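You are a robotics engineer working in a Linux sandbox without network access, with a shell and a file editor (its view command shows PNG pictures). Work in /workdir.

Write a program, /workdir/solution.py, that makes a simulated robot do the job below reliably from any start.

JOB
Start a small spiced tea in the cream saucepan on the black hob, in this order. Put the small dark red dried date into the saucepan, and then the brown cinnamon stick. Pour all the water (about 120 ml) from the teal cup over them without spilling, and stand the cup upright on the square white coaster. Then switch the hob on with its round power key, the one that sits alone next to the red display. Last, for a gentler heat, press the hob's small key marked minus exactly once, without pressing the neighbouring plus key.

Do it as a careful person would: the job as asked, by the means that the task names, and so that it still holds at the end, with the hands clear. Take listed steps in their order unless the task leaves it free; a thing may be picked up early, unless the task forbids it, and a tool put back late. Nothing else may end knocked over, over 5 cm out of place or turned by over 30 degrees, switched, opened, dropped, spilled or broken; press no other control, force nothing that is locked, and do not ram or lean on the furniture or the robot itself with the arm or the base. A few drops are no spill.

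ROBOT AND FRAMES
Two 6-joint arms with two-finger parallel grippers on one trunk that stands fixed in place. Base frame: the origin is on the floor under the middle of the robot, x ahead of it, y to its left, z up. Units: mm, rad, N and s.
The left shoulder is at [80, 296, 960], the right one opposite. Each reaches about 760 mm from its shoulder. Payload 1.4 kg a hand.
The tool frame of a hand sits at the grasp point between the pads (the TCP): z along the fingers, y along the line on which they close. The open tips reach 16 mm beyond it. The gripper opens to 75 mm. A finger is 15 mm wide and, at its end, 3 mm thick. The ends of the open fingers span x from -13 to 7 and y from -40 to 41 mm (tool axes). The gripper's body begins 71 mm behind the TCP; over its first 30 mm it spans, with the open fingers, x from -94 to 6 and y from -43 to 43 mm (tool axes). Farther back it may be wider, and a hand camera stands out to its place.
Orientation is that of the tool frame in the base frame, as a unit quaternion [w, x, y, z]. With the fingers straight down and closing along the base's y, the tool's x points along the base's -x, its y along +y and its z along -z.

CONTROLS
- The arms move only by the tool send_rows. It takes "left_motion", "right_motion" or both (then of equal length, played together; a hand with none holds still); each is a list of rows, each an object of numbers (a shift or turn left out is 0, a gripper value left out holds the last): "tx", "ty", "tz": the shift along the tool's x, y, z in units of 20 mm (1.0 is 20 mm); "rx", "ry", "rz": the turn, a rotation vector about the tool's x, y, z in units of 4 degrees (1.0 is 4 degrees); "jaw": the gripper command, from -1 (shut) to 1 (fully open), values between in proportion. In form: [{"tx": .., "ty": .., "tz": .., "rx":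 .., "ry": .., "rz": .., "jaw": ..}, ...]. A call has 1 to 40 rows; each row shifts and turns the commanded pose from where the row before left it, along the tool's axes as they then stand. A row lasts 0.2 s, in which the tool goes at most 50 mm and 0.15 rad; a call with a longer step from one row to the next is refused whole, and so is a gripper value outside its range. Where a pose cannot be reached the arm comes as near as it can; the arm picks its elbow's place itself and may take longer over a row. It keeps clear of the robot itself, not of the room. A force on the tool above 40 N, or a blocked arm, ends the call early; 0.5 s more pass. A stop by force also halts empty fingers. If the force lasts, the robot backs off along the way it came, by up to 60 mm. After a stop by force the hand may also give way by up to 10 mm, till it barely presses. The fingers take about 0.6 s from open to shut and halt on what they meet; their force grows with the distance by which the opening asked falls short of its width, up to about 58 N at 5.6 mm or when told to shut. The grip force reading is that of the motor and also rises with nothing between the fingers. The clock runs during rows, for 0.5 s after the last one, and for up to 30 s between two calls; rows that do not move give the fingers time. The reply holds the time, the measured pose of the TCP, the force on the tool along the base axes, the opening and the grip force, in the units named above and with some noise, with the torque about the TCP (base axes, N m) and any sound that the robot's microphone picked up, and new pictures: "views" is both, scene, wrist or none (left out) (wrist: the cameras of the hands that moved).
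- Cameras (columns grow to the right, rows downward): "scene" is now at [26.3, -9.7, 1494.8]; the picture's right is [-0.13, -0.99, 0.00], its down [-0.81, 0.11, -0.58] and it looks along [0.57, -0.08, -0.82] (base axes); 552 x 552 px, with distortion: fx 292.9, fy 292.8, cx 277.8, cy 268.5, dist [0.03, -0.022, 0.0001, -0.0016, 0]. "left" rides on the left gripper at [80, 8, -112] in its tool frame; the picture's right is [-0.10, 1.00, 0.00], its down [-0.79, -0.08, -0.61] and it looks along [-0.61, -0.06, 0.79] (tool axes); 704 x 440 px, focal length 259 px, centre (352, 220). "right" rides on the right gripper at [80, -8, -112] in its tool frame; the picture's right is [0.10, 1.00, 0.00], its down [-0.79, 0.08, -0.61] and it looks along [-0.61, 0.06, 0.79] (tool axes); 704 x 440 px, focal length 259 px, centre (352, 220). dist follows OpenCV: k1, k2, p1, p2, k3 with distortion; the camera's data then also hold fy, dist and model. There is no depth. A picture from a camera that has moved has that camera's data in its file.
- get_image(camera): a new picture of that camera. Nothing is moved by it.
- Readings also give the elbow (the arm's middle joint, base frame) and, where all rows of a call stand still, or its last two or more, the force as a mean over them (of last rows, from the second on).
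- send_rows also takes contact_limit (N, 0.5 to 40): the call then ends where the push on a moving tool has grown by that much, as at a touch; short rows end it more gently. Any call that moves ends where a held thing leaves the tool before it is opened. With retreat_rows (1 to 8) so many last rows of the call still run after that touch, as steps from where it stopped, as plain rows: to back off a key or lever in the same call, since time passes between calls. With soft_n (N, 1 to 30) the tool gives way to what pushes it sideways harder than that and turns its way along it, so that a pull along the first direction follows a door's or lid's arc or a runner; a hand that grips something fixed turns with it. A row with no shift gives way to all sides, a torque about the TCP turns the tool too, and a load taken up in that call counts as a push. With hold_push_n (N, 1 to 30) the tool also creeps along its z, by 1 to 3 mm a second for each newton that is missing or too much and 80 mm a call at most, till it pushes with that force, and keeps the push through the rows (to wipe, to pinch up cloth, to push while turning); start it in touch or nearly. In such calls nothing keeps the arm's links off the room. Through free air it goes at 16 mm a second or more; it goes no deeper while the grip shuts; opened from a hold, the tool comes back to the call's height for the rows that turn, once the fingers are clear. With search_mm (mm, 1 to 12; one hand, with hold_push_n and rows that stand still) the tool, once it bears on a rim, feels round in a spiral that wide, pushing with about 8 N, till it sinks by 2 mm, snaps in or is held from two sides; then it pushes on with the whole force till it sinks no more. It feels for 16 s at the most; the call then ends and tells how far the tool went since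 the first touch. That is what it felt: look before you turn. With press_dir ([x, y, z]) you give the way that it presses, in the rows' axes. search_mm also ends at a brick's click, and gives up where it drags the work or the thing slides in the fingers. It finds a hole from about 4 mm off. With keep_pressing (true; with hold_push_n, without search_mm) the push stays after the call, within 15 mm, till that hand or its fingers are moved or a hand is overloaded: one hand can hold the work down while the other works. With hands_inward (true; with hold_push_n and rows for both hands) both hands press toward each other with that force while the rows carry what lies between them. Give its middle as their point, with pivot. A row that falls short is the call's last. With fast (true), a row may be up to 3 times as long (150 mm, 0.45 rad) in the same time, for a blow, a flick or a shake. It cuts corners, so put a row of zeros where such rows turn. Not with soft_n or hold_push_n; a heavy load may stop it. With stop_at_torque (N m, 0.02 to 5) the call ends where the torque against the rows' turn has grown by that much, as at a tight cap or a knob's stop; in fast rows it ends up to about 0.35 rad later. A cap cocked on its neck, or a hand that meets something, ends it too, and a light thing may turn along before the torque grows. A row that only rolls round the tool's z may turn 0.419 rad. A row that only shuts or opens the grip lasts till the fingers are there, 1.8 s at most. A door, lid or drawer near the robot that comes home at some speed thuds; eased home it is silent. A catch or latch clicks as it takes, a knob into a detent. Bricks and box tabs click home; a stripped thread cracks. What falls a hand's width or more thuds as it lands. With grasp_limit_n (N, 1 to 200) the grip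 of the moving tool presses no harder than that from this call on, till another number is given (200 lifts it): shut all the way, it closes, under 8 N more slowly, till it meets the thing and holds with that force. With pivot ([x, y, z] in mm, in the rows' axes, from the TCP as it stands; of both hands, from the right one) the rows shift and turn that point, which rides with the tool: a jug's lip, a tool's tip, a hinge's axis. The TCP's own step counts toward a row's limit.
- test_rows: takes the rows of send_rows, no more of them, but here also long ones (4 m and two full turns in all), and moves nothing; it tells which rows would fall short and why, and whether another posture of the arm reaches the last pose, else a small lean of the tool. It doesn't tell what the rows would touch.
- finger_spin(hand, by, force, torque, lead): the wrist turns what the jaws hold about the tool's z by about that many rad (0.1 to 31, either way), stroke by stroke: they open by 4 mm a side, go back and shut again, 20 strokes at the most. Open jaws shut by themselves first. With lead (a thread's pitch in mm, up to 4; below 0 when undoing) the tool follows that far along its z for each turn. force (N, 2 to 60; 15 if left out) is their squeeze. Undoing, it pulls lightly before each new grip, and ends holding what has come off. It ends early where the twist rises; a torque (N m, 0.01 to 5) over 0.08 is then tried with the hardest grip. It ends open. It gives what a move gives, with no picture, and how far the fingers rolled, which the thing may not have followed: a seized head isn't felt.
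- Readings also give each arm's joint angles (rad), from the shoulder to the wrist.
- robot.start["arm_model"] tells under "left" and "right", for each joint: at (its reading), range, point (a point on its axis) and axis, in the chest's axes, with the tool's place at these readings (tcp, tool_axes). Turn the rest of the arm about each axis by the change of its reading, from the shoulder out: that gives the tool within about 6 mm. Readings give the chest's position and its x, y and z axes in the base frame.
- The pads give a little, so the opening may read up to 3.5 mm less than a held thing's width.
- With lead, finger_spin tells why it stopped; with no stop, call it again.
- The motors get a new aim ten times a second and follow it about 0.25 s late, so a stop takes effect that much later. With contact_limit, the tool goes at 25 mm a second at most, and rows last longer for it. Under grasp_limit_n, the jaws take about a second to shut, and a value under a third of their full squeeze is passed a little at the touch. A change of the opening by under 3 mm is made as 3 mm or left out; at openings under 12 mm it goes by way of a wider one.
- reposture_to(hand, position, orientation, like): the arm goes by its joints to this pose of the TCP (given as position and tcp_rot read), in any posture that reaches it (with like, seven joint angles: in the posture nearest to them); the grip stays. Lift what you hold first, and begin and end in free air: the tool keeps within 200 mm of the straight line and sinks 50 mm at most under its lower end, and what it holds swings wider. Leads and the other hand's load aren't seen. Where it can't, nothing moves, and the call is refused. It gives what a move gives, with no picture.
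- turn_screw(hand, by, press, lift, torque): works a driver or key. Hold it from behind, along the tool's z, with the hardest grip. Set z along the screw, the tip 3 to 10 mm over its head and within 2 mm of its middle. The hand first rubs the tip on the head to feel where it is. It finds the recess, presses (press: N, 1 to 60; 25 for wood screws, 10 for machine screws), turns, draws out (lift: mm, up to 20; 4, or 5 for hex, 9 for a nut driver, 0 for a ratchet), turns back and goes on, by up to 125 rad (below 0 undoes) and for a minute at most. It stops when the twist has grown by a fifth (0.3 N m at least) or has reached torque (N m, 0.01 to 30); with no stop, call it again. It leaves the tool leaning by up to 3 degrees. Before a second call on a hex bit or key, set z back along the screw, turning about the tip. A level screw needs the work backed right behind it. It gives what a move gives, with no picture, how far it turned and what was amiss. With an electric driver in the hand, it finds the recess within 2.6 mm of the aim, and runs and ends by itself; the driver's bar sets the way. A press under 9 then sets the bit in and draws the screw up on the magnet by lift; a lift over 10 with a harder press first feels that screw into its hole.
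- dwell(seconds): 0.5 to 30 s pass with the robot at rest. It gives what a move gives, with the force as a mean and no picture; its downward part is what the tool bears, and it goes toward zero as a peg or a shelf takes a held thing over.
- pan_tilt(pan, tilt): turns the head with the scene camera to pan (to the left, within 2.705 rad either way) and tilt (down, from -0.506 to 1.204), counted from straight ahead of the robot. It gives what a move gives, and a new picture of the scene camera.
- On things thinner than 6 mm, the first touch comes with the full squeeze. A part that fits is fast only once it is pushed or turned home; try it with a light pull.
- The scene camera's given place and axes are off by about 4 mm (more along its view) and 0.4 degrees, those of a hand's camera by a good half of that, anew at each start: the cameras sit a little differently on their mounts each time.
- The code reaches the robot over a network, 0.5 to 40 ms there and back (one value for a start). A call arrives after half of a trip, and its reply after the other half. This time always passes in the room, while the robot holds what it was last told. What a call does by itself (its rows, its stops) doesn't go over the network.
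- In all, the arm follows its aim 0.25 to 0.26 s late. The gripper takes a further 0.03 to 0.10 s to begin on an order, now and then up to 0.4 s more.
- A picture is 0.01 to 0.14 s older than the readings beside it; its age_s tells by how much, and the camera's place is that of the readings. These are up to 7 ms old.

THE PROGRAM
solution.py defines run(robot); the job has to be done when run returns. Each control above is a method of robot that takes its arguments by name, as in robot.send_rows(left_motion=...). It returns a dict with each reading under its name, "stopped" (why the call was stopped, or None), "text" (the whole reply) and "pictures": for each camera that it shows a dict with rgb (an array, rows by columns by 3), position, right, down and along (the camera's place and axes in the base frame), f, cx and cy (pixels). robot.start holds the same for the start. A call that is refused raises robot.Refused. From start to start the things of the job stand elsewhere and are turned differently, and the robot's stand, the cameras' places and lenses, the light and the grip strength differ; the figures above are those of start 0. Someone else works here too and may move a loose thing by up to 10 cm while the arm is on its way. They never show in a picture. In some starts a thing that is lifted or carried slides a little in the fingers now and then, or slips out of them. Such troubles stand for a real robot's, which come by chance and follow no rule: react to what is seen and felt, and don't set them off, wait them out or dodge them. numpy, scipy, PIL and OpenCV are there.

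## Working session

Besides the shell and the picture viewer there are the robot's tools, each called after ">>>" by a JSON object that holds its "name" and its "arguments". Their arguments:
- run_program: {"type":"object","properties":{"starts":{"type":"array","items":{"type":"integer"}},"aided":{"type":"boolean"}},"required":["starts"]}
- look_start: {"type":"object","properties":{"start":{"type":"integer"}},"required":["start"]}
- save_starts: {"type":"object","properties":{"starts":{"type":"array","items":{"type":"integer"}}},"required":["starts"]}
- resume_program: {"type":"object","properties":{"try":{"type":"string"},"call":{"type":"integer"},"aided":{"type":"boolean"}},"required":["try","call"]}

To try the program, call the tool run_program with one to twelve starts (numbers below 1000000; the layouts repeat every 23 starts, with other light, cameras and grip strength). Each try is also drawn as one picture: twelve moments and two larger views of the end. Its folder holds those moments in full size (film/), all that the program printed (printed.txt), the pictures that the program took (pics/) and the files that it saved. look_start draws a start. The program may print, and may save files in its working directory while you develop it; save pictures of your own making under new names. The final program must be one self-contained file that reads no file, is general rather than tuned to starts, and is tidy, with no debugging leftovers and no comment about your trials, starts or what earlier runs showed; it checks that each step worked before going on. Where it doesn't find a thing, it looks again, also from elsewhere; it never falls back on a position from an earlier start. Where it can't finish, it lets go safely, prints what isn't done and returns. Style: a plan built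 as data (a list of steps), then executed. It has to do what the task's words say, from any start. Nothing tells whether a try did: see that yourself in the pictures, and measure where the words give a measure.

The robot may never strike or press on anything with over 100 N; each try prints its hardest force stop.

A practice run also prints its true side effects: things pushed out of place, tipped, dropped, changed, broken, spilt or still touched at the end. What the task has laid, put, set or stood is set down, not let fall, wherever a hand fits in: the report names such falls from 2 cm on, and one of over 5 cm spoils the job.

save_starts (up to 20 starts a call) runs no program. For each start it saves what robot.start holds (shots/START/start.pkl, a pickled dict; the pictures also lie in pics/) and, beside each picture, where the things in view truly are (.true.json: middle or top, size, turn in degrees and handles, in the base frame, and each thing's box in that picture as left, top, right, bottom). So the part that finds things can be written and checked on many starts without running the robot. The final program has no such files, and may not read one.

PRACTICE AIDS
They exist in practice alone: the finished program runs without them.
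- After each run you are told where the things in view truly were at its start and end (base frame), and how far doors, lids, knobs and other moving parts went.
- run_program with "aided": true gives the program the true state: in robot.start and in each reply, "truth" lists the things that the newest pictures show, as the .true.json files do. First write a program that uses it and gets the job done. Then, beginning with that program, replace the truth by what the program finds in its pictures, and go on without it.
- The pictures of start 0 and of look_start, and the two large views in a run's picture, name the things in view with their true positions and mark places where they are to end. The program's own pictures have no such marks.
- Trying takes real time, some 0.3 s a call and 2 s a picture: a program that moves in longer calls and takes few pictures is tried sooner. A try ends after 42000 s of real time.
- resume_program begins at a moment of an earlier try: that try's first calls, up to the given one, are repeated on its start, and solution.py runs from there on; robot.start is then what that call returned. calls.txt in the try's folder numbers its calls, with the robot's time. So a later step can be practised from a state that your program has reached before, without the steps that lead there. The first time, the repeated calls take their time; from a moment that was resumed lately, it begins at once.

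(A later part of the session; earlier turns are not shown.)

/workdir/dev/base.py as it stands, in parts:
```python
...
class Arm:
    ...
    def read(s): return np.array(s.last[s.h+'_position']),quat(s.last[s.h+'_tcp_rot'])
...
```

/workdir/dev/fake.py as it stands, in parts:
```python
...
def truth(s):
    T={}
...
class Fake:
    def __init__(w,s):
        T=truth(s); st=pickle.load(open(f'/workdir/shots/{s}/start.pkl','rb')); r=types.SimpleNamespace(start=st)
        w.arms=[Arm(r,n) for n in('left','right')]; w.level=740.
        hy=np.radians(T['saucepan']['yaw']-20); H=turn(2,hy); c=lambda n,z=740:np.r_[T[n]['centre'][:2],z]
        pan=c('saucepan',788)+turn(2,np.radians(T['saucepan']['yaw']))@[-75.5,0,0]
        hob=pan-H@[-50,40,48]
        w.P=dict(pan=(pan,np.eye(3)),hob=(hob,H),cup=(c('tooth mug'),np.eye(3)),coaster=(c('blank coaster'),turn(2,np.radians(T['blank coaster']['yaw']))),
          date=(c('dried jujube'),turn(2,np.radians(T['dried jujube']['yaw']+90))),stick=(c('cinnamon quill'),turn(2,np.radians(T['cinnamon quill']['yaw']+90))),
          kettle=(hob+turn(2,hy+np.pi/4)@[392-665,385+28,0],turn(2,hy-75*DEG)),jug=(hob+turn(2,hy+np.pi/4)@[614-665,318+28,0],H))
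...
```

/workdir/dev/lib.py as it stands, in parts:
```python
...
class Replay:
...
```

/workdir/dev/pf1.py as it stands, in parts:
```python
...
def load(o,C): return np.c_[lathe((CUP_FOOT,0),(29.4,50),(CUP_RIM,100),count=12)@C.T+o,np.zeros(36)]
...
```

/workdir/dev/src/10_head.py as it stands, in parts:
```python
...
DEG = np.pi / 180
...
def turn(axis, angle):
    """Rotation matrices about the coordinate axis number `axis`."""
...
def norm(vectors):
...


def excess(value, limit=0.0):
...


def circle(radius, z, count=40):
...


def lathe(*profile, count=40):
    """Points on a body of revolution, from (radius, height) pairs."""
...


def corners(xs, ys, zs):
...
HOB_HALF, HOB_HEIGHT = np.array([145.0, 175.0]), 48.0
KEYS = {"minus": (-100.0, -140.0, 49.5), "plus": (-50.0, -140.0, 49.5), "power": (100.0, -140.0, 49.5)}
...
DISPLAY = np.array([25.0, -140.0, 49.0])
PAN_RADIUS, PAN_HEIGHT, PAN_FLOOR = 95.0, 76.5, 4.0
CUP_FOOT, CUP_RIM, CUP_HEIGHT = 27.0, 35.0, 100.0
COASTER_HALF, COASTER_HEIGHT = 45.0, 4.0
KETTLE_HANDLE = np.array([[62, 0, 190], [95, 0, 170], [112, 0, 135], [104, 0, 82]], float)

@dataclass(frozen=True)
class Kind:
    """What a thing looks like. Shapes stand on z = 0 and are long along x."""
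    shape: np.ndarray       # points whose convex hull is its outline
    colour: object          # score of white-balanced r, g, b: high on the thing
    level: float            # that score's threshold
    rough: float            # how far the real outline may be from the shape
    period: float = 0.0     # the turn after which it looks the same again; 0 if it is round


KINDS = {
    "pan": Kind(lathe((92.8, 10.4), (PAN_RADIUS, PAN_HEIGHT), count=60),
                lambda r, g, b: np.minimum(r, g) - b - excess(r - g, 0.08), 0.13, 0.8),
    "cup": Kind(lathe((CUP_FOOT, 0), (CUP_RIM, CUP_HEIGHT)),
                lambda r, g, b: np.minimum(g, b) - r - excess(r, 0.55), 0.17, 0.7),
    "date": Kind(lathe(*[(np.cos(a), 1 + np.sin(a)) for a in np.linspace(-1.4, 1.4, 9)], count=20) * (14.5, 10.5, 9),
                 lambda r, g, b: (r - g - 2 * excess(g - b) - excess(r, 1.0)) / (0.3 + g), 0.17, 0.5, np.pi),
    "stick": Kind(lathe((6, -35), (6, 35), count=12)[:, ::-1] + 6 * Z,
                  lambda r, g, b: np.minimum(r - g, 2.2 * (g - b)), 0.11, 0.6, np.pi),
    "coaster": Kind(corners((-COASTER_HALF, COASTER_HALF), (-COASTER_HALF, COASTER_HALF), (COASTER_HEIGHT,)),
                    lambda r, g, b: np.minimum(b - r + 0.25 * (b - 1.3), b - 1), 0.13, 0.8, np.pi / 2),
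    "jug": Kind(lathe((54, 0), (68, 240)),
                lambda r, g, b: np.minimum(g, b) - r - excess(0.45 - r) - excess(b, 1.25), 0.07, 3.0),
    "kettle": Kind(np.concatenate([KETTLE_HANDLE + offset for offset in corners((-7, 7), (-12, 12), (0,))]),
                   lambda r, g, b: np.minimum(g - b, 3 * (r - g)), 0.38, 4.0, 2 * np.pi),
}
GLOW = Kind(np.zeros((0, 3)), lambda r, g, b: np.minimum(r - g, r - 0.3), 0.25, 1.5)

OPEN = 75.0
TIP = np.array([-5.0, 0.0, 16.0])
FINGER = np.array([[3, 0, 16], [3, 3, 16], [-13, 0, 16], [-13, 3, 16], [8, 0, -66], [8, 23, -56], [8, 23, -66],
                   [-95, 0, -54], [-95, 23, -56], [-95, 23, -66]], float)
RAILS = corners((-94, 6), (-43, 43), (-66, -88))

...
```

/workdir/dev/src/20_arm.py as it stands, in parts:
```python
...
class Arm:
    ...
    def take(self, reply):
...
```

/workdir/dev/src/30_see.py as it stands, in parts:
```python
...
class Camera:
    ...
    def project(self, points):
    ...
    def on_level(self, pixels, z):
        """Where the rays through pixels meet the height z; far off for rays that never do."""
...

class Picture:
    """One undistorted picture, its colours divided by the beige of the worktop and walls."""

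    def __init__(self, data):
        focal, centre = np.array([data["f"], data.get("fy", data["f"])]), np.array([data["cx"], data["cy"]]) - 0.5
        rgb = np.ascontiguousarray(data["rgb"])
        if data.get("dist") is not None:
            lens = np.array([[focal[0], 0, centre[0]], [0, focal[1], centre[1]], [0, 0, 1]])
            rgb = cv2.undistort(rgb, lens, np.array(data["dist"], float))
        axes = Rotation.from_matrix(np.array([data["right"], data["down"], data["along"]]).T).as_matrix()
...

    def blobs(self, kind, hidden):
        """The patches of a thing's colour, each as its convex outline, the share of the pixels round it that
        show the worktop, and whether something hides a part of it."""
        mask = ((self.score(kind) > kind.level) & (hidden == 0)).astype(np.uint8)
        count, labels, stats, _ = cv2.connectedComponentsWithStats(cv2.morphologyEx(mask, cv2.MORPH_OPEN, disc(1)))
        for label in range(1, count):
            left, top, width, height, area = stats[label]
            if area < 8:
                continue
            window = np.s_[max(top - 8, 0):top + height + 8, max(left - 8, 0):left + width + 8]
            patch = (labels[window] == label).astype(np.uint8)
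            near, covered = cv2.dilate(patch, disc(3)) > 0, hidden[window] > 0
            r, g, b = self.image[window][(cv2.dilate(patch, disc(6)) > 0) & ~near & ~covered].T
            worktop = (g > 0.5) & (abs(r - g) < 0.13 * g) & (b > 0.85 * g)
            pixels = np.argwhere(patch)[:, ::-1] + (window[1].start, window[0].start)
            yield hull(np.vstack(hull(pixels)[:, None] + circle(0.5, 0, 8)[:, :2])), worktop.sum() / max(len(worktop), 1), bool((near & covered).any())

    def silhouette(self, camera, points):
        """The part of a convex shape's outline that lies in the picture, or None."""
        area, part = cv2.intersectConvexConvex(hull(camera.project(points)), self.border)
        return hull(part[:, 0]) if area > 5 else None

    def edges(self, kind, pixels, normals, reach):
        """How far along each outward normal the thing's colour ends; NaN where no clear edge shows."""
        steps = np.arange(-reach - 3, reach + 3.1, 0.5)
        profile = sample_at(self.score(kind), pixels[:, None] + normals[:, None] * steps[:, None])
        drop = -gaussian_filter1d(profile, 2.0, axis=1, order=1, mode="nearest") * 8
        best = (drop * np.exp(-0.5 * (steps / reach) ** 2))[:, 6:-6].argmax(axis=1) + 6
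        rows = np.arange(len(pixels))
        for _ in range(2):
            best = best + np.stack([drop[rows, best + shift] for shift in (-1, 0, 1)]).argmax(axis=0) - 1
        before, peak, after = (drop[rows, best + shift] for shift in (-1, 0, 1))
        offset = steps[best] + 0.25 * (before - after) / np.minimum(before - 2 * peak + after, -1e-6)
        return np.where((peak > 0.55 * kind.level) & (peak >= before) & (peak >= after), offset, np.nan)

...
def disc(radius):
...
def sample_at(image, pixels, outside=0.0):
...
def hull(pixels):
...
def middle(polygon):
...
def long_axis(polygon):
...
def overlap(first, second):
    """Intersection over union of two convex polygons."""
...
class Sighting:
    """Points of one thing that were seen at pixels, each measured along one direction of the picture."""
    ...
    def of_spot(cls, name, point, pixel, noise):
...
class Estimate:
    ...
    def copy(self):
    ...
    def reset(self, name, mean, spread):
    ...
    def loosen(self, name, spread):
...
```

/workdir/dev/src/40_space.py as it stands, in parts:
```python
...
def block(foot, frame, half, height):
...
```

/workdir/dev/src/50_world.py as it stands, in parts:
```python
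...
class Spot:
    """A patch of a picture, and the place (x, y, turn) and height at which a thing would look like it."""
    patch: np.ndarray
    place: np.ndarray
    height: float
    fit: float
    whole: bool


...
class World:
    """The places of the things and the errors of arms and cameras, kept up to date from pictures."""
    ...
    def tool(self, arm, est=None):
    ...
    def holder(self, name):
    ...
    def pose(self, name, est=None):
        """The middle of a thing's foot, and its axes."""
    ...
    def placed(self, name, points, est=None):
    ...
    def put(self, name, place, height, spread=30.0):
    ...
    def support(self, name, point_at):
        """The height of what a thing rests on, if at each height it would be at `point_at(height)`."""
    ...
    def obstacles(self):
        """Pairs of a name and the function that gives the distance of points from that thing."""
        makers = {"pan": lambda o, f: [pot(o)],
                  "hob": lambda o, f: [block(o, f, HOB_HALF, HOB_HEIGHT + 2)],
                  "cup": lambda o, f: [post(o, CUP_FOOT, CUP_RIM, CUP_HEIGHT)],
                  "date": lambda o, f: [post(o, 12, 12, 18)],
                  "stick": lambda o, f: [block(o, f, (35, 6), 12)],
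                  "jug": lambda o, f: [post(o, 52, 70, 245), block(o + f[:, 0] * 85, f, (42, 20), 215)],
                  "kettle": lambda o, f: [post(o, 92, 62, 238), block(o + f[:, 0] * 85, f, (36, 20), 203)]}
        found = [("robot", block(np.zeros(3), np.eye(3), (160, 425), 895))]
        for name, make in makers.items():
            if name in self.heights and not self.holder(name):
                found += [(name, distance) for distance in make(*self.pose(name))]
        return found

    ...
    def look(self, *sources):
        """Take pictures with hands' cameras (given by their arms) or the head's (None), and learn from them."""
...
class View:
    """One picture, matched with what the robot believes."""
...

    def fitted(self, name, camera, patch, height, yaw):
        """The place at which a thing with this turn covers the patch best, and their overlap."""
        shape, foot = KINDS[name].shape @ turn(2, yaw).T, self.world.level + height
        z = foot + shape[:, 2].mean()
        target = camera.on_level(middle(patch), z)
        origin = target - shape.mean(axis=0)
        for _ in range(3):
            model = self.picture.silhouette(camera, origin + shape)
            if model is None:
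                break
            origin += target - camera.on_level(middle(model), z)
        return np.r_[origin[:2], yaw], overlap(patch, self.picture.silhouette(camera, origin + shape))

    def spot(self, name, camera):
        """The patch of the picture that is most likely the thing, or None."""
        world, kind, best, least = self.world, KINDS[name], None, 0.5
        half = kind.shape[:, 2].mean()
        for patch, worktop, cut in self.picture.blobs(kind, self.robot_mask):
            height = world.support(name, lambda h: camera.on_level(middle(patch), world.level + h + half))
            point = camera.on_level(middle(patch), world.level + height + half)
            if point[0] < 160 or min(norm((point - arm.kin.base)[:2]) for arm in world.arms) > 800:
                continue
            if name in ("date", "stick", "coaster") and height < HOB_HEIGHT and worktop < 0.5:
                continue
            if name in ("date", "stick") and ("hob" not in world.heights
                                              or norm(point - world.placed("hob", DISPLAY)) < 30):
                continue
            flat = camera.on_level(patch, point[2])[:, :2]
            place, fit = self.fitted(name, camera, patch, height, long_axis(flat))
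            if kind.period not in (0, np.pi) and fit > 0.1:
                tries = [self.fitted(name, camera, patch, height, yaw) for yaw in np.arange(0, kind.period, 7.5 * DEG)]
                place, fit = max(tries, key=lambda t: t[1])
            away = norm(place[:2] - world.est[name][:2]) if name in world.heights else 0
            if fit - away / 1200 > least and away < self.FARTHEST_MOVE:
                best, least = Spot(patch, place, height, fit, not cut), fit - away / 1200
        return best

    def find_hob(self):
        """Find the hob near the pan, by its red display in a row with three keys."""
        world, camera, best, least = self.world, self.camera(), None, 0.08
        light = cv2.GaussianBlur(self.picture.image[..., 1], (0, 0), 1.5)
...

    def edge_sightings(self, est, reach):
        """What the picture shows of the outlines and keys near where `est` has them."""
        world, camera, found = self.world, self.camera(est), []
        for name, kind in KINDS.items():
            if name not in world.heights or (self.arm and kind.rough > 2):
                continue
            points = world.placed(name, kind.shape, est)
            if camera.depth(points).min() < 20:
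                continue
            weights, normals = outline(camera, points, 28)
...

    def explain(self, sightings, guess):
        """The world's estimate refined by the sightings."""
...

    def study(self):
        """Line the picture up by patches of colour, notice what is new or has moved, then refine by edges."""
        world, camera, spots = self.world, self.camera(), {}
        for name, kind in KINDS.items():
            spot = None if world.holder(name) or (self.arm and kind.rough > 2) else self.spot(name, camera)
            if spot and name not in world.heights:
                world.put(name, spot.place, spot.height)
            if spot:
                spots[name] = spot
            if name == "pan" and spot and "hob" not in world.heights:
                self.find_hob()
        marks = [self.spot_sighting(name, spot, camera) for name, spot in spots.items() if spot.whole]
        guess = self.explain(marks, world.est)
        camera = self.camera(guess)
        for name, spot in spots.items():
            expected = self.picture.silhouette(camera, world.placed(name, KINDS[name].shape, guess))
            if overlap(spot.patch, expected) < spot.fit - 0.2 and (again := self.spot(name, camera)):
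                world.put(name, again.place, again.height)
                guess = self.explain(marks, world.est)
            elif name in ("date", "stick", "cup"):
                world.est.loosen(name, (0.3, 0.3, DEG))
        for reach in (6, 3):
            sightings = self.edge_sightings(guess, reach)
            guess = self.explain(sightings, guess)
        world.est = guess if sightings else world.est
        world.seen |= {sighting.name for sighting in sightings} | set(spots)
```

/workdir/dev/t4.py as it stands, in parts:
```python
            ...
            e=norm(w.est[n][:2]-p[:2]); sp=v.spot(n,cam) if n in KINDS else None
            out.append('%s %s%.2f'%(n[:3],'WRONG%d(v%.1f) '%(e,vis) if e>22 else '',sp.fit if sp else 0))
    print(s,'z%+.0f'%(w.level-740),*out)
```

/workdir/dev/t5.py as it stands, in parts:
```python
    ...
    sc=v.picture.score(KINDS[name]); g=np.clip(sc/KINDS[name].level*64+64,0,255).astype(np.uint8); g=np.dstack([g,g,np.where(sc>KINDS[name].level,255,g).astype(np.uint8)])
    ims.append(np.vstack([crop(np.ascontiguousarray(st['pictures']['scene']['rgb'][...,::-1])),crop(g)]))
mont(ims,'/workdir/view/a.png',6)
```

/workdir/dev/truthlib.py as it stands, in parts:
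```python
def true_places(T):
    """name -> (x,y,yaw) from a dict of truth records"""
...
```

View /workdir/view/a.png

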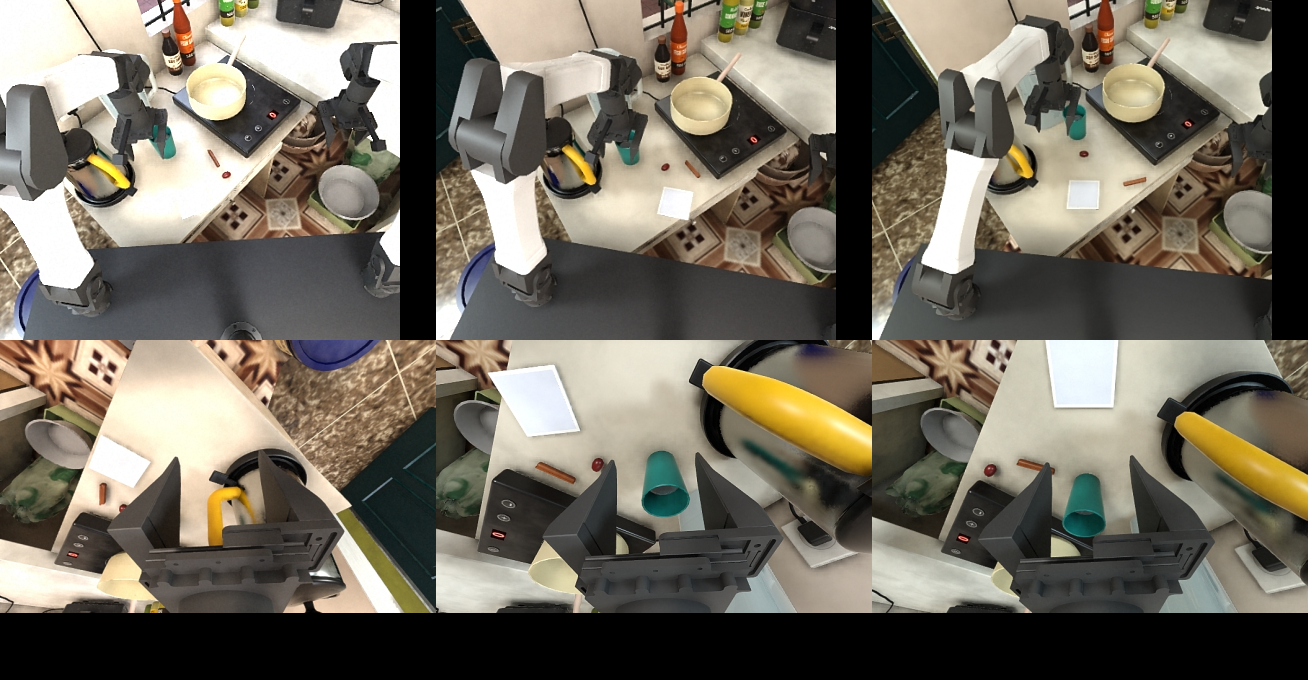

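```bash
cd /workdir; python3 - <<'E'
p='dev/src/10_head.py'; s=open(p).read()
a=s.index('@dataclass(frozen=True)'); b=s.index('OPEN = 75.0')
s=s[:a]+'''@dataclass(frozen=True)
class Kind:
    """What a thing looks like. Shapes stand on z = 0 and are long along x."""
    shape: np.ndarray       # points whose convex hull is its outline
    colour: object          # score of white-balanced r, g, b: high on the thing
    level: float            # that score's threshold
    sure: float = 0.75      # the overlap of patch and outline at which it counts as found
    rough: float = 0.8      # how far the real outline may be from the shape
    period: float = 0.0     # the turn after which it looks the same again; 0 if it is round
    black: tuple = ()       # points beside the outline that have to look black


KINDS = {
    "pan": Kind(lathe((92.8, 10.4), (PAN_RADIUS, PAN_HEIGHT), count=60),
                lambda r, g, b: np.minimum(r, g) - b - excess(r - g, 0.08), 0.11),
    "cup": Kind(lathe((CUP_FOOT, 0), (CUP_RIM, CUP_HEIGHT)),
                lambda r, g, b: np.minimum(g, b) - r - excess(r, 0.55), 0.17, sure=0.7),
    "coaster": Kind(corners((-COASTER_HALF, COASTER_HALF), (-COASTER_HALF, COASTER_HALF), (COASTER_HEIGHT,)),
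                    lambda r, g, b: np.minimum(b - r + 0.25 * (b - 1.3), b - 1), 0.13, period=np.pi / 2),
    "date": Kind(lathe(*[(np.cos(a), 1 + np.sin(a)) for a in np.linspace(-1.4, 1.4, 9)], count=20) * (14.5, 10.5, 9),
                 lambda r, g, b: (r - g - 2 * excess(g - b) - excess(r, 1.0)) / (0.3 + g), 0.2,
                 sure=0.5, rough=0.5, period=np.pi),
    "stick": Kind(lathe((6, -35), (6, 35), count=12)[:, ::-1] + 6 * Z,
                  lambda r, g, b: np.minimum(r - g, 2.2 * (g - b)), 0.13, sure=0.5, rough=0.6, period=np.pi),
    "jug": Kind(lathe((54, 0), (68, 240)),
                lambda r, g, b: np.minimum(g, b) - r - excess(0.45 - r) - excess(b, 1.25), 0.07, sure=0.7, rough=4.0),
    "kettle": Kind(np.concatenate([KETTLE_HANDLE + offset for offset in corners((-7, 7), (-12, 12), (0,))]),
                   lambda r, g, b: np.minimum(g - b, 3 * (r - g)), 0.38,
                   sure=0.6, rough=4.0, period=2 * np.pi, black=tuple(circle(25, 210, 8))),
}
GLOW = Kind(np.zeros((0, 3)), lambda r, g, b: np.minimum(r - g, r - 0.3), 0.25)

'''+s[b:]
open(p,'w').write(s)

p='dev/src/30_see.py'; s=open(p).read()
a=s.index('    def blobs('); b=s.index('    def silhouette(')
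s=s[:a]+'''    def patches(self, kind, hidden):
        """The patches of a thing's colour, each alone and also joined with its smaller neighbours."""
        mask = ((self.score(kind) > kind.level) & (hidden == 0)).astype(np.uint8)
        count, labels, stats, _ = cv2.connectedComponentsWithStats(cv2.morphologyEx(mask, cv2.MORPH_OPEN, disc(1)))
        found = []
        for label in np.flatnonzero(stats[1:, 4] >= 8) + 1:
            left, top, width, height, _ = stats[label]
            window = np.s_[max(top - 8, 0):top + height + 8, max(left - 8, 0):left + width + 8]
            patch = (labels[window] == label).astype(np.uint8)
            near, covered = cv2.dilate(patch, disc(3)) > 0, hidden[window] > 0
            r, g, b = self.image[window][(cv2.dilate(patch, disc(6)) > 0) & ~near & ~covered].T
            worktop = (g > 0.5) & (abs(r - g) < 0.13 * g) & (b > 0.85 * g)
            pixels = hull(np.argwhere(patch)[:, ::-1] + (window[1].start, window[0].start))
            found.append(Patch(hull(np.vstack(pixels[:, None] + circle(0.5, 0, 8)[:, :2])),
                               worktop.sum() / max(len(worktop), 1), not (near & covered).any()))
        middles, sizes = np.array([middle(p.outline) for p in found]), np.array([p.size for p in found])
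        for patch, at in zip(found[:], middles):
            group = np.flatnonzero((norm(middles - at) < 1.3 * patch.size) & (sizes <= patch.size))
            if len(group) > 1:
                found.append(Patch(hull(np.vstack([found[i].outline for i in group])), patch.worktop,
                                   all(found[i].whole for i in group)))
        return found

'''+s[b:]
s=s.replace('''class Picture:
''','''@dataclass
class Patch:
    """A part of a picture that has a thing's colour."""
    outline: np.ndarray     # convex
    worktop: float          # the share of the pixels round it that show the worktop
    whole: bool             # whether the robot hides none of it

    @property
    def size(self):
        return np.sqrt(cv2.contourArea(self.outline))


class Picture:
''')
open(p,'w').write(s)

p='dev/src/50_world.py'; s=open(p).read()
s=s.replace('''    patch: np.ndarray
    place: np.ndarray
    height: float
    fit: float
    whole: bool
''','''    patch: Patch
    place: np.ndarray
    height: float
    fit: float
''')
a=s.index('    def fitted('); b=s.index('    def edge_sightings(')
s=s[:a]+'''    def fitted(self, name, camera, patch, height, yaw):
        """The spot at which a thing with this turn covers the patch best."""
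        kind, frame, picture = KINDS[name], turn(2, yaw), self.picture
        shape = kind.shape @ frame.T
        z = self.world.level + height + shape[:, 2].mean()
        target = camera.on_level(middle(patch.outline), z)
        origin = target - shape.mean(axis=0)
        for _ in range(3):
            model = picture.silhouette(camera, origin + shape)
            if model is not None:
                origin += target - camera.on_level(middle(model), z)
        fit = overlap(patch.outline, picture.silhouette(camera, origin + shape))
        if kind.black:
            fit -= excess(sample_at(picture.image[..., 0], camera.project(origin + kind.black @ frame.T)).mean(), 0.4)
        return Spot(patch, np.r_[origin[:2], yaw], height, fit)

    def plausible(self, name, point, patch):
        """Whether the thing could be at this point: within reach, and a small one on the worktop or the hob."""
        world = self.world
        if point[0] < PLATFORM[0] or min(norm((point - arm.kin.base)[:2]) for arm in world.arms) > 800:
            return False
        if name in world.heights and norm(point[:2] - world.est[name][:2]) > self.FARTHEST_MOVE:
            return False
        if name not in ("date", "stick", "coaster"):
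            return True
        return ("hob" in world.heights and 30 < norm(point - world.placed("hob", DISPLAY)) < 700
                and (patch.worktop > 0.5 or point[2] > world.level + HOB_HEIGHT))

    def spot(self, name, camera):
        """The spot in the picture that is most likely the thing, or None."""
        world, kind, spots = self.world, KINDS[name], []
        half = world.level + kind.shape[:, 2].mean()
        for patch in self.picture.patches(kind, self.robot_mask):
            height = world.support(name, lambda h: camera.on_level(middle(patch.outline), half + h))
            if self.plausible(name, camera.on_level(middle(patch.outline), half + height), patch):
                yaw = long_axis(camera.on_level(patch.outline, half + height)[:, :2])
                spots.append(self.fitted(name, camera, patch, height, yaw))
                if kind.period not in (0, np.pi) and overlap(*sorted_sizes(spots[-1])):
                    spots += [self.fitted(name, camera, patch, height, yaw)
                              for yaw in np.arange(0, kind.period, 7.5 * DEG)]
        last = world.est[name][:2] if name in world.heights else None
        return max((spot for spot in spots if spot.fit > kind.sure), default=None,
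                   key=lambda spot: spot.fit - (0 if last is None else norm(spot.place[:2] - last) / 600))

    def find_hob(self):
        """Find the hob by its red display in a row with three light keys on black."""
        world, camera, best, least = self.world, self.camera(), None, 0.08
        light = cv2.GaussianBlur(self.picture.image[..., 1], (0, 0), 1.5)
        keys, frames = np.array(list(KEYS.values())) - DISPLAY, turn(2, np.arange(360) * DEG)
        around = keys[:, None] + circle(23, 0, 6)
        body = corners((-110, -50, 10, 70, 120), (-100, -70), (HOB_HEIGHT,)) - DISPLAY
        for patch in self.picture.patches(GLOW, self.robot_mask):
            display = camera.on_level(middle(patch.outline), world.level + DISPLAY[2])
            if not self.plausible("hob", display, patch):
                continue
            on_keys, beside, behind = (sample_at(light, camera.project(display + np.einsum("aij,...j->a...i", frames, p)),
                                                 np.nan) for p in (keys, around, body))
            score = (on_keys - np.median(beside, axis=2) - excess(beside.mean(axis=2), 0.6)).min(axis=1)
            score = np.nan_to_num(score - excess(behind.std(axis=1), 0.12) - excess(np.median(behind, axis=1), 0.6))
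            if score.max() > least:
                yaw = score.argmax() * DEG
                best, least = np.r_[(display - turn(2, yaw) @ DISPLAY)[:2], yaw], score.max()
        if best is not None:
            world.put("hob", best, 0.0, 15)
            self.hob_score = least

    def spot_sighting(self, name, spot, camera):
        centre = KINDS[name].shape.mean(axis=0)
        point = np.r_[spot.place[:2], self.world.level + spot.height] + turn(2, spot.place[2]) @ centre
        return Sighting.of_spot(name, centre, camera.project(point), 1 + spot.patch.size * (1 - spot.fit) / 4)

'''+s[b:]
s=s.replace("and overlap(*sorted_sizes(spots[-1])):","and spots[-1].fit > -1 and patch.size > 8:")
a=s.index('    def study(')
s=s[:a]+'''    def study(self):
        """Line the picture up by patches of colour, notice what is new or has moved, then refine by edges."""
        world, camera, spots = self.world, self.camera(), {}
        if "hob" not in world.heights:
            self.find_hob()
        for name, kind in KINDS.items():
            known = name in world.heights
            spot = None if world.holder(name) or (self.arm and known and kind.rough > 2) else self.spot(name, camera)
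            if spot and not known and spot.patch.whole:
                world.put(name, spot.place, spot.height)
            if spot and name in world.heights:
                spots[name] = spot
        marks = [self.spot_sighting(name, spot, camera) for name, spot in spots.items() if spot.patch.whole]
        guess = self.explain(marks, world.est)
        camera = self.camera(guess)
        for name, spot in spots.items():
            expected = self.picture.silhouette(camera, world.placed(name, KINDS[name].shape, guess))
            if overlap(spot.patch.outline, expected) < spot.fit - 0.2 and (moved := self.spot(name, camera)):
                world.put(name, moved.place, moved.height)
                guess = self.explain(marks, world.est)
            elif name in ("date", "stick", "cup"):
                world.est.loosen(name, (0.3, 0.3, DEG))
        for reach in (6, 3):
            sightings = self.edge_sightings(guess, reach)
            guess = self.explain(sightings, guess)
        world.est = guess if sightings else world.est
        world.seen |= {sighting.name for sighting in sightings} | set(spots)
'''
s=s.replace("block(np.zeros(3), np.eye(3), (160, 425), 895)","block(np.zeros(3), np.eye(3), PLATFORM[:2], PLATFORM[2])")
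open(p,'w').write(s)
p='dev/src/10_head.py'; s=open(p).read()
s=s.replace("OPEN = 75.0\n","PLATFORM = (160.0, 425.0, 895.0)   # the robot's own: half length, half width, height\nOPEN = 75.0\n")
open(p,'w').write(s)
E
cd dev; sed -i "s/sp.fit if sp else 0))/sp.fit if sp else getattr(v,'hob_score',0)*(n=='hob')))/" t4.py; python3 t4.py > /tmp/o.txt; grep -E "MISSED|WRONG" /tmp/o.txt; python3 - <<'E'
import re,collections
D=collections.defaultdict(list)
for n,v in re.findall(r'([a-z]{3}) (\d\.\d\d)',open('/tmp/o.txt').read()): D[n].append(float(v))
for n,v in D.items(): v.sort(); print(n,len(v),v[:4],v[len(v)//2])
E
for s in 3 1 22; do python3 t1.py $s | sed -n '1,2p;4p;17p;19p;$p'; done
```

```text
0 z-3 date:MISSED sti 0.76 cup:MISSED coa 0.96 pan 0.97 hob 0.11
3 z-2 dat 0.53 sti 0.77 cup:MISSED coa 0.95 pan 0.96 hob 0.11
6 z-4 dat 0.81 sti 0.82 coaster:MISSED pan:MISSED hob 0.16
7 z-1 dat 0.72 sti 0.72 coa 0.84 pan 0.96 kettle:MISSED hob 0.14
8 z-2 dat 0.60 sti 0.78 coa 0.91 pan 0.97 kettle:MISSED hob 0.14
9 z-13 dat 0.62 sti 0.77 cup:MISSED coa 0.86 pan 0.96 hob 0.13
17 z+23 date:MISSED stick:MISSED cup 0.92 coaster:MISSED ket 0.82 jug WRONG22(v1.0) 0.94
18 z-4 date:MISSED sti 0.81 coa 0.95 pan 0.94 hob 0.12
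20 z-8 date:MISSED sti 0.68 coa 0.94 pan 0.89 hob 0.13
22 z-1 date:MISSED sti 0.79 coa 0.94 pan 0.94 hob 0.13
23 z-5 date:MISSED sti 0.79 cup:MISSED coa 0.95 pan 0.97 hob 0.13
31 z-8 date:MISSED sti 0.77 coa 0.93 pan 0.96 kettle:MISSED hob 0.14
35 z+12 dat 0.54 stick:MISSED coa 0.94 pan 0.92 hob 0.12
sti 38 [0.52, 0.64, 0.68, 0.7] 0.76
coa 38 [0.81, 0.83, 0.84, 0.86] 0.94
pan 38 [0.89, 0.91, 0.92, 0.92] 0.95
hob 39 [0.09, 0.09, 0.11, 0.11] 0.13
dat 33 [0.53, 0.53, 0.54, 0.54] 0.65
cup 5 [0.92, 0.94, 0.96, 0.96] 0.96
ket 2 [0.73, 0.82] 0.82
s z+8.5 dat 3,-5/-6 sti 5,-4/0 cup 1,-5 coa 3,-5/0 pan -0,-5 ket 9,-11/-5 jug 3,-7 hob 2,-3/0  0.1s
l z+1.3 dat 0,-1/-2 sti 0,-1/0 cup? -1,-1 coa 0,-1/1 pan -2,-2 ket? 7,-6/-6 jug? 3,-2 hob 1,-1/0 [ 0.   0.8 -1.4  1.4  1.6  8.5] 0.2s
l z+3.5 dat 2,-2/-4 sti 1,-2/0 cup 1,-2 coa? 2,-2/1 pan -0,-3 ket? 8,-7/-6 jug? 4,-3 hob 2,-2/0 [ 0.2  0.4 -1.1  1.2  2.   8.3] 0.1s
l z+2.3 dat -2,-2/-5 sti -1,-2/1 cup -2,-1 coa -2,-2/1 pan -3,-1 ket? 5,-6/-6 jug? 0,-2 hob -1,-1/0 [ 0.3  0.1 -0.1  0.9  2.   8.4] 0.1s
r z+1.4 dat -1,2/-3 sti -0,1/2 cup -1,1 coa -1,-0/1 pan -2,1 ket? 5,-4/-6 jug? 1,1 hob 1,2/0 [ 0.  -0.9  1.2 -0.7  0.1 -0.4] 0.1s
r z+0.3 dat 1,3/-4 sti 0,2/1 cup -0,3 coa -1,1/1 pan -0,3 ket? 5,-2/-6 jug? 2,3 hob 2,4/0 [ 0.1 -0.3  0.8 -0.9  0.  -0.4] 0.1s
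s z+5.2 date:NONE sti 0,1/1 cup -4,-2 coa -1,-1/-0 pan -7,-1 ket 4,-6/-5 jug -5,-5 hob -2,3/1  0.1s
l z-5.1 dat -2,-0/1 sti -1,-1/0 cup -3,-2 coa -4,-2/-0 pan -5,-2 ket? 4,-5/-5 jug? -3,-3 hob -1,-1/0 [-0.3  2.8 -3.7  5.1 -0.8 -7.6] 0.3s
l z-2.4 dat -6,-0/-0 sti -6,-1/0 cup? -7,1 coa -9,-0/-0 pan -8,-1 ket? -0,-3/-5 jug? -6,-1 hob -5,-0/0 [-0.7  2.  -2.6  4.8 -1.1 -8.3] 0.1s
l z+0.5 dat -11,4/-1 sti -11,3/-0 cup -11,4 coa? -13,3/-0 pan -14,4 ket? -4,0/-5 jug? -12,2 hob -10,4/0 [-0.8  0.8 -1.4  5.  -1.4 -8.4] 0.1s
r z+0.8 dat -10,5/-1 sti -10,5/-0 cup -10,5 coa -12,4/-0 pan -12,7 ket? -4,1/-5 jug? -12,4 hob? -9,6/0 [ 0.7 -0.2  1.   0.7  1.7  6.4] 0.1s
r z+0.1 dat -11,5/0 sti -10,4/0 cup -11,4 coa -12,4/-0 pan? -13,6 ket? -4,1/-5 jug? -12,3 hob -9,5/0 [0.6 0.4 0.1 1.6 1.5 6.4] 0.1s
s z+6.3 dat 3,-13/3 sti 7,-12/-0 cup 2,-14 coa 4,-12/-0 pan -1,-13 ket 10,-17/-5 jug 2,-17 hob 2,-12/-0  0.2s
l z+3.3 dat 5,-9/-0 sti 7,-8/-1 cup 5,-9 coa? 5,-7/-0 pan? 2,-9 ket? 12,-11/-5 jug? 6,-11 hob 4,-9/-0 [ 1.1  1.8 -1.7  2.1  3.4  5.5] 0.1s
l z+0.7 dat -1,-6/5 sti 2,-6/-0 cup -0,-7 coa? -0,-4/-0 pan -2,-7 ket? 8,-9/-6 jug? 2,-8 hob -2,-7/-0 [ 0.   2.8 -2.9  4.1  2.5  3.9] 0.1s
l z+0.6 dat -12,-1/3 sti -10,-1/-1 cup -12,-2 coa? -13,-1/-0 pan -13,-3 ket? -2,-5/-6 jug? -10,-4 hob -12,-3/-0 [ 0.2  0.6 -0.1  3.7  2.2  4.5] 0.1s
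r z+1.9 dat -8,4/5 sti -7,4/1 cup -10,3 coa -10,1/1 pan -9,4 ket? -3,-1/-5 jug? -9,2 hob -8,4/0 [ 1.7 -3.6  5.1 -4.3  0.6  3. ] 0.1s
r z+0.4 dat -3,12/8 sti -3,11/1 cup -6,12 coa? -8,5/2 pan -3,13 ket? -3,5/-4 jug? -7,12 hob -0,14/1 [ 1.6 -2.5  3.7 -4.6 -0.3  2.3] 0.1s
```

```bash
cd /workdir/dev; cat > t6.py <<'E'
from lib import *
from fake import truth
from collections import defaultdict
D=defaultdict(list)
for s in range(40):
    st=pickle.load(open(f'/workdir/shots/{s}/start.pkl','rb')); w=World(Replay(st)); T=truth(s); w.est.reset('level',740,[1])
    for arm in (None,w.arms[0]):
      v=View(w,Picture(st['pictures'][arm.name if arm else 'scene']),arm); cam=v.camera()
      for n in('date','stick'):
        p=true_places(T)[n]; P=np.r_[p[:2],740]+KINDS[n].shape@turn(2,p[2]).T; m=v.picture.silhouette(cam,P)
        if m is None or sample_at(v.robot_mask,cam.project(P),1).any(): continue
        c=[q for q in v.picture.patches(KINDS[n],v.robot_mask) if norm(middle(q.outline)-middle(m))<(30 if arm else 7) and q.whole]
        if not c: D[n,bool(arm),'none'].append((s,0,0,0)); continue
        q=max(c,key=lambda q:q.size); u=middle(q.outline).astype(int)
        D[n,bool(arm)].append((q.size**2/cv2.contourArea(m),q.worktop,v.picture.score(KINDS[n])[u[1]-1:u[1]+2,u[0]-1:u[0]+2].max(),v.fitted(n,cam,q,0,long_axis(cam.on_level(q.outline,748)[:,:2])).fit))
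for k,v in D.items(): print(k,len(v),np.percentile(v,[0,10,50,90,100],axis=0).T.round(2).tolist())
E
python3 t6.py
```

```text
('date', False, 'none') 1 [[0.0, 0.0, 0.0, 0.0, 0.0], [0.0, 0.0, 0.0, 0.0, 0.0], [0.0, 0.0, 0.0, 0.0, 0.0], [0.0, 0.0, 0.0, 0.0, 0.0]]
('stick', False) 40 [[0.21, 0.67, 1.02, 1.16, 1.19], [0.7, 0.98, 1.0, 1.0, 1.0], [0.18, 0.19, 0.25, 0.29, 0.3], [0.21, 0.66, 0.76, 0.79, 0.83]]
('date', True) 21 [[0.77, 0.81, 0.88, 0.93, 0.95], [0.83, 0.91, 1.0, 1.0, 1.0], [0.46, 0.57, 0.67, 0.72, 0.81], [0.8, 0.82, 0.89, 0.92, 0.92]]
('stick', True) 25 [[0.88, 0.92, 1.06, 1.25, 4.08], [0.63, 0.92, 1.0, 1.0, 1.0], [-0.03, 0.26, 0.32, 0.36, 0.43], [0.23, 0.76, 0.87, 0.92, 0.93]]
('date', False) 38 [[0.42, 0.51, 0.61, 0.79, 0.85], [0.98, 1.0, 1.0, 1.0, 1.0], [0.45, 0.46, 0.51, 0.61, 0.69], [0.43, 0.51, 0.61, 0.79, 0.85]]
('date', True, 'none') 3 [[1.0, 5.6, 24.0, 34.4, 37.0], [0.0, 0.0, 0.0, 0.0, 0.0], [0.0, 0.0, 0.0, 0.0, 0.0], [0.0, 0.0, 0.0, 0.0, 0.0]]
('stick', True, 'none') 3 [[1.0, 1.4, 3.0, 19.8, 24.0], [0.0, 0.0, 0.0, 0.0, 0.0], [0.0, 0.0, 0.0, 0.0, 0.0], [0.0, 0.0, 0.0, 0.0, 0.0]]
```

```bash
cd /workdir; python3 - <<'E'
p='dev/src/10_head.py'; s=open(p).read()
s=s.replace("    period: float = 0.0 ","    fringe: float = 0.0     # the pixels by which its colour ends short of its outline\n    period: float = 0.0 ")
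s=s.replace("0.17, sure=0.7),","0.17, sure=0.7, fringe=-0.5),").replace("sure=0.5, rough=0.5, period","sure=0.5, rough=0.5, fringe=0.9, period")
open(p,'w').write(s)
p='dev/src/30_see.py'; s=open(p).read()
s=s.replace("circle(0.5, 0, 8)[:, :2]","circle(0.5 + kind.fringe, 0, 8)[:, :2]").replace("(peak >= after), offset, np.nan)","(peak >= after), offset + kind.fringe, np.nan)")
open(p,'w').write(s)
E
cd dev; cat > t7.py <<'E'
from lib import *
from collections import defaultdict
base={k:v.copy() for k,v in World.ARM_ERRORS.items()}
logs={s:pickle.load(open(f'/workdir/runs/005_start{s}/log.pkl','rb')) for s in(3,1,22)}
def trial(**kw):
    World.ARM_ERRORS={k:v*kw.get(k,1) for k,v in base.items()}; World.MEMORY=kw.get('mem',.7); out=[]
    for s,(st,log) in logs.items():
        R=Replay(st); w=World(R); T={}; I=defaultdict(list)
        for e in log: T.update({t['name']:t for t in e['reply'].get('truth',[])})
        for e in log:
            R.reply=e['reply']
            for a in w.arms: a.take(R.reply)
            for c in R.reply['pictures']:
                arm={'left':w.arms[0],'right':w.arms[1]}.get(c)
                if arm: b=w.tool(arm)[0]-w.pose('stick')[0]
                w.look(arm)
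                if arm: I[c].append(w.tool(arm)[0]-w.pose('stick')[0]-b)
        d=w.est['stick'][:2]-true_places(T)['stick'][:2]
        out.append(' '.join('%s %s|%.1f'%(c[0],norm(np.array(v[:3])).round().astype(int),np.sqrt(np.mean(norm(np.array(v[3:]))**2))) for c,v in I.items())+' abs %.0f,%.0f,%.0f'%(*d,w.level-740))
    print(kw,' ; '.join(out))
trial(); trial(wander=2); trial(wander=.5); trial(sag=2); trial(sag=.1); trial(wander=3,mem=2)
E
python3 t7.py
```

```text
{} l [12  1  2]|1.5 r [4 3 1]|1.7 abs -0,1,-1 ; l [12  4  7]|2.0 r [9 3 1]|0.9 abs -10,5,0 ; l [ 5 10  3]|2.2 r [15  4  3]|3.1 abs -2,11,-0
{'wander': 2} l [12  1  3]|1.6 r [4 2 2]|2.0 abs 0,2,0 ; l [12  5  7]|2.2 r [10  4  1]|1.1 abs -8,4,-1 ; l [ 6 10  3]|2.5 r [14  5  3]|4.0 abs -2,8,-1
{'wander': 0.5} l [12  2  2]|1.4 r [4 2 1]|1.5 abs -0,1,-2 ; l [12  3  8]|1.8 r [9 3 1]|0.8 abs -11,5,1 ; l [ 5 10  3]|2.1 r [17  4  2]|2.5 abs -3,14,1
{'sag': 2} l [12  1  2]|1.5 r [4 2 1]|1.6 abs -0,2,-0 ; l [12  4  7]|2.1 r [9 3 1]|0.7 abs -10,4,-0 ; l [ 5 10  3]|2.1 r [15  5  2]|2.9 abs -3,10,0
{'sag': 0.1} l [12  1  2]|1.4 r [4 2 1]|1.6 abs 0,2,-1 ; l [12  4  7]|2.0 r [9 3 1]|1.0 abs -10,5,-1 ; l [ 6 10  3]|2.1 r [15  4  3]|3.3 abs -2,11,-1
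{'wander': 3, 'mem': 2} l [12  1  2]|1.8 r [4 3 2]|2.5 abs 0,2,0 ; l [12  5  8]|2.6 r [10  4  2]|1.2 abs -7,3,-1 ; l [ 5 10  4]|2.7 r [13  6  3]|4.3 abs -2,7,-1
```

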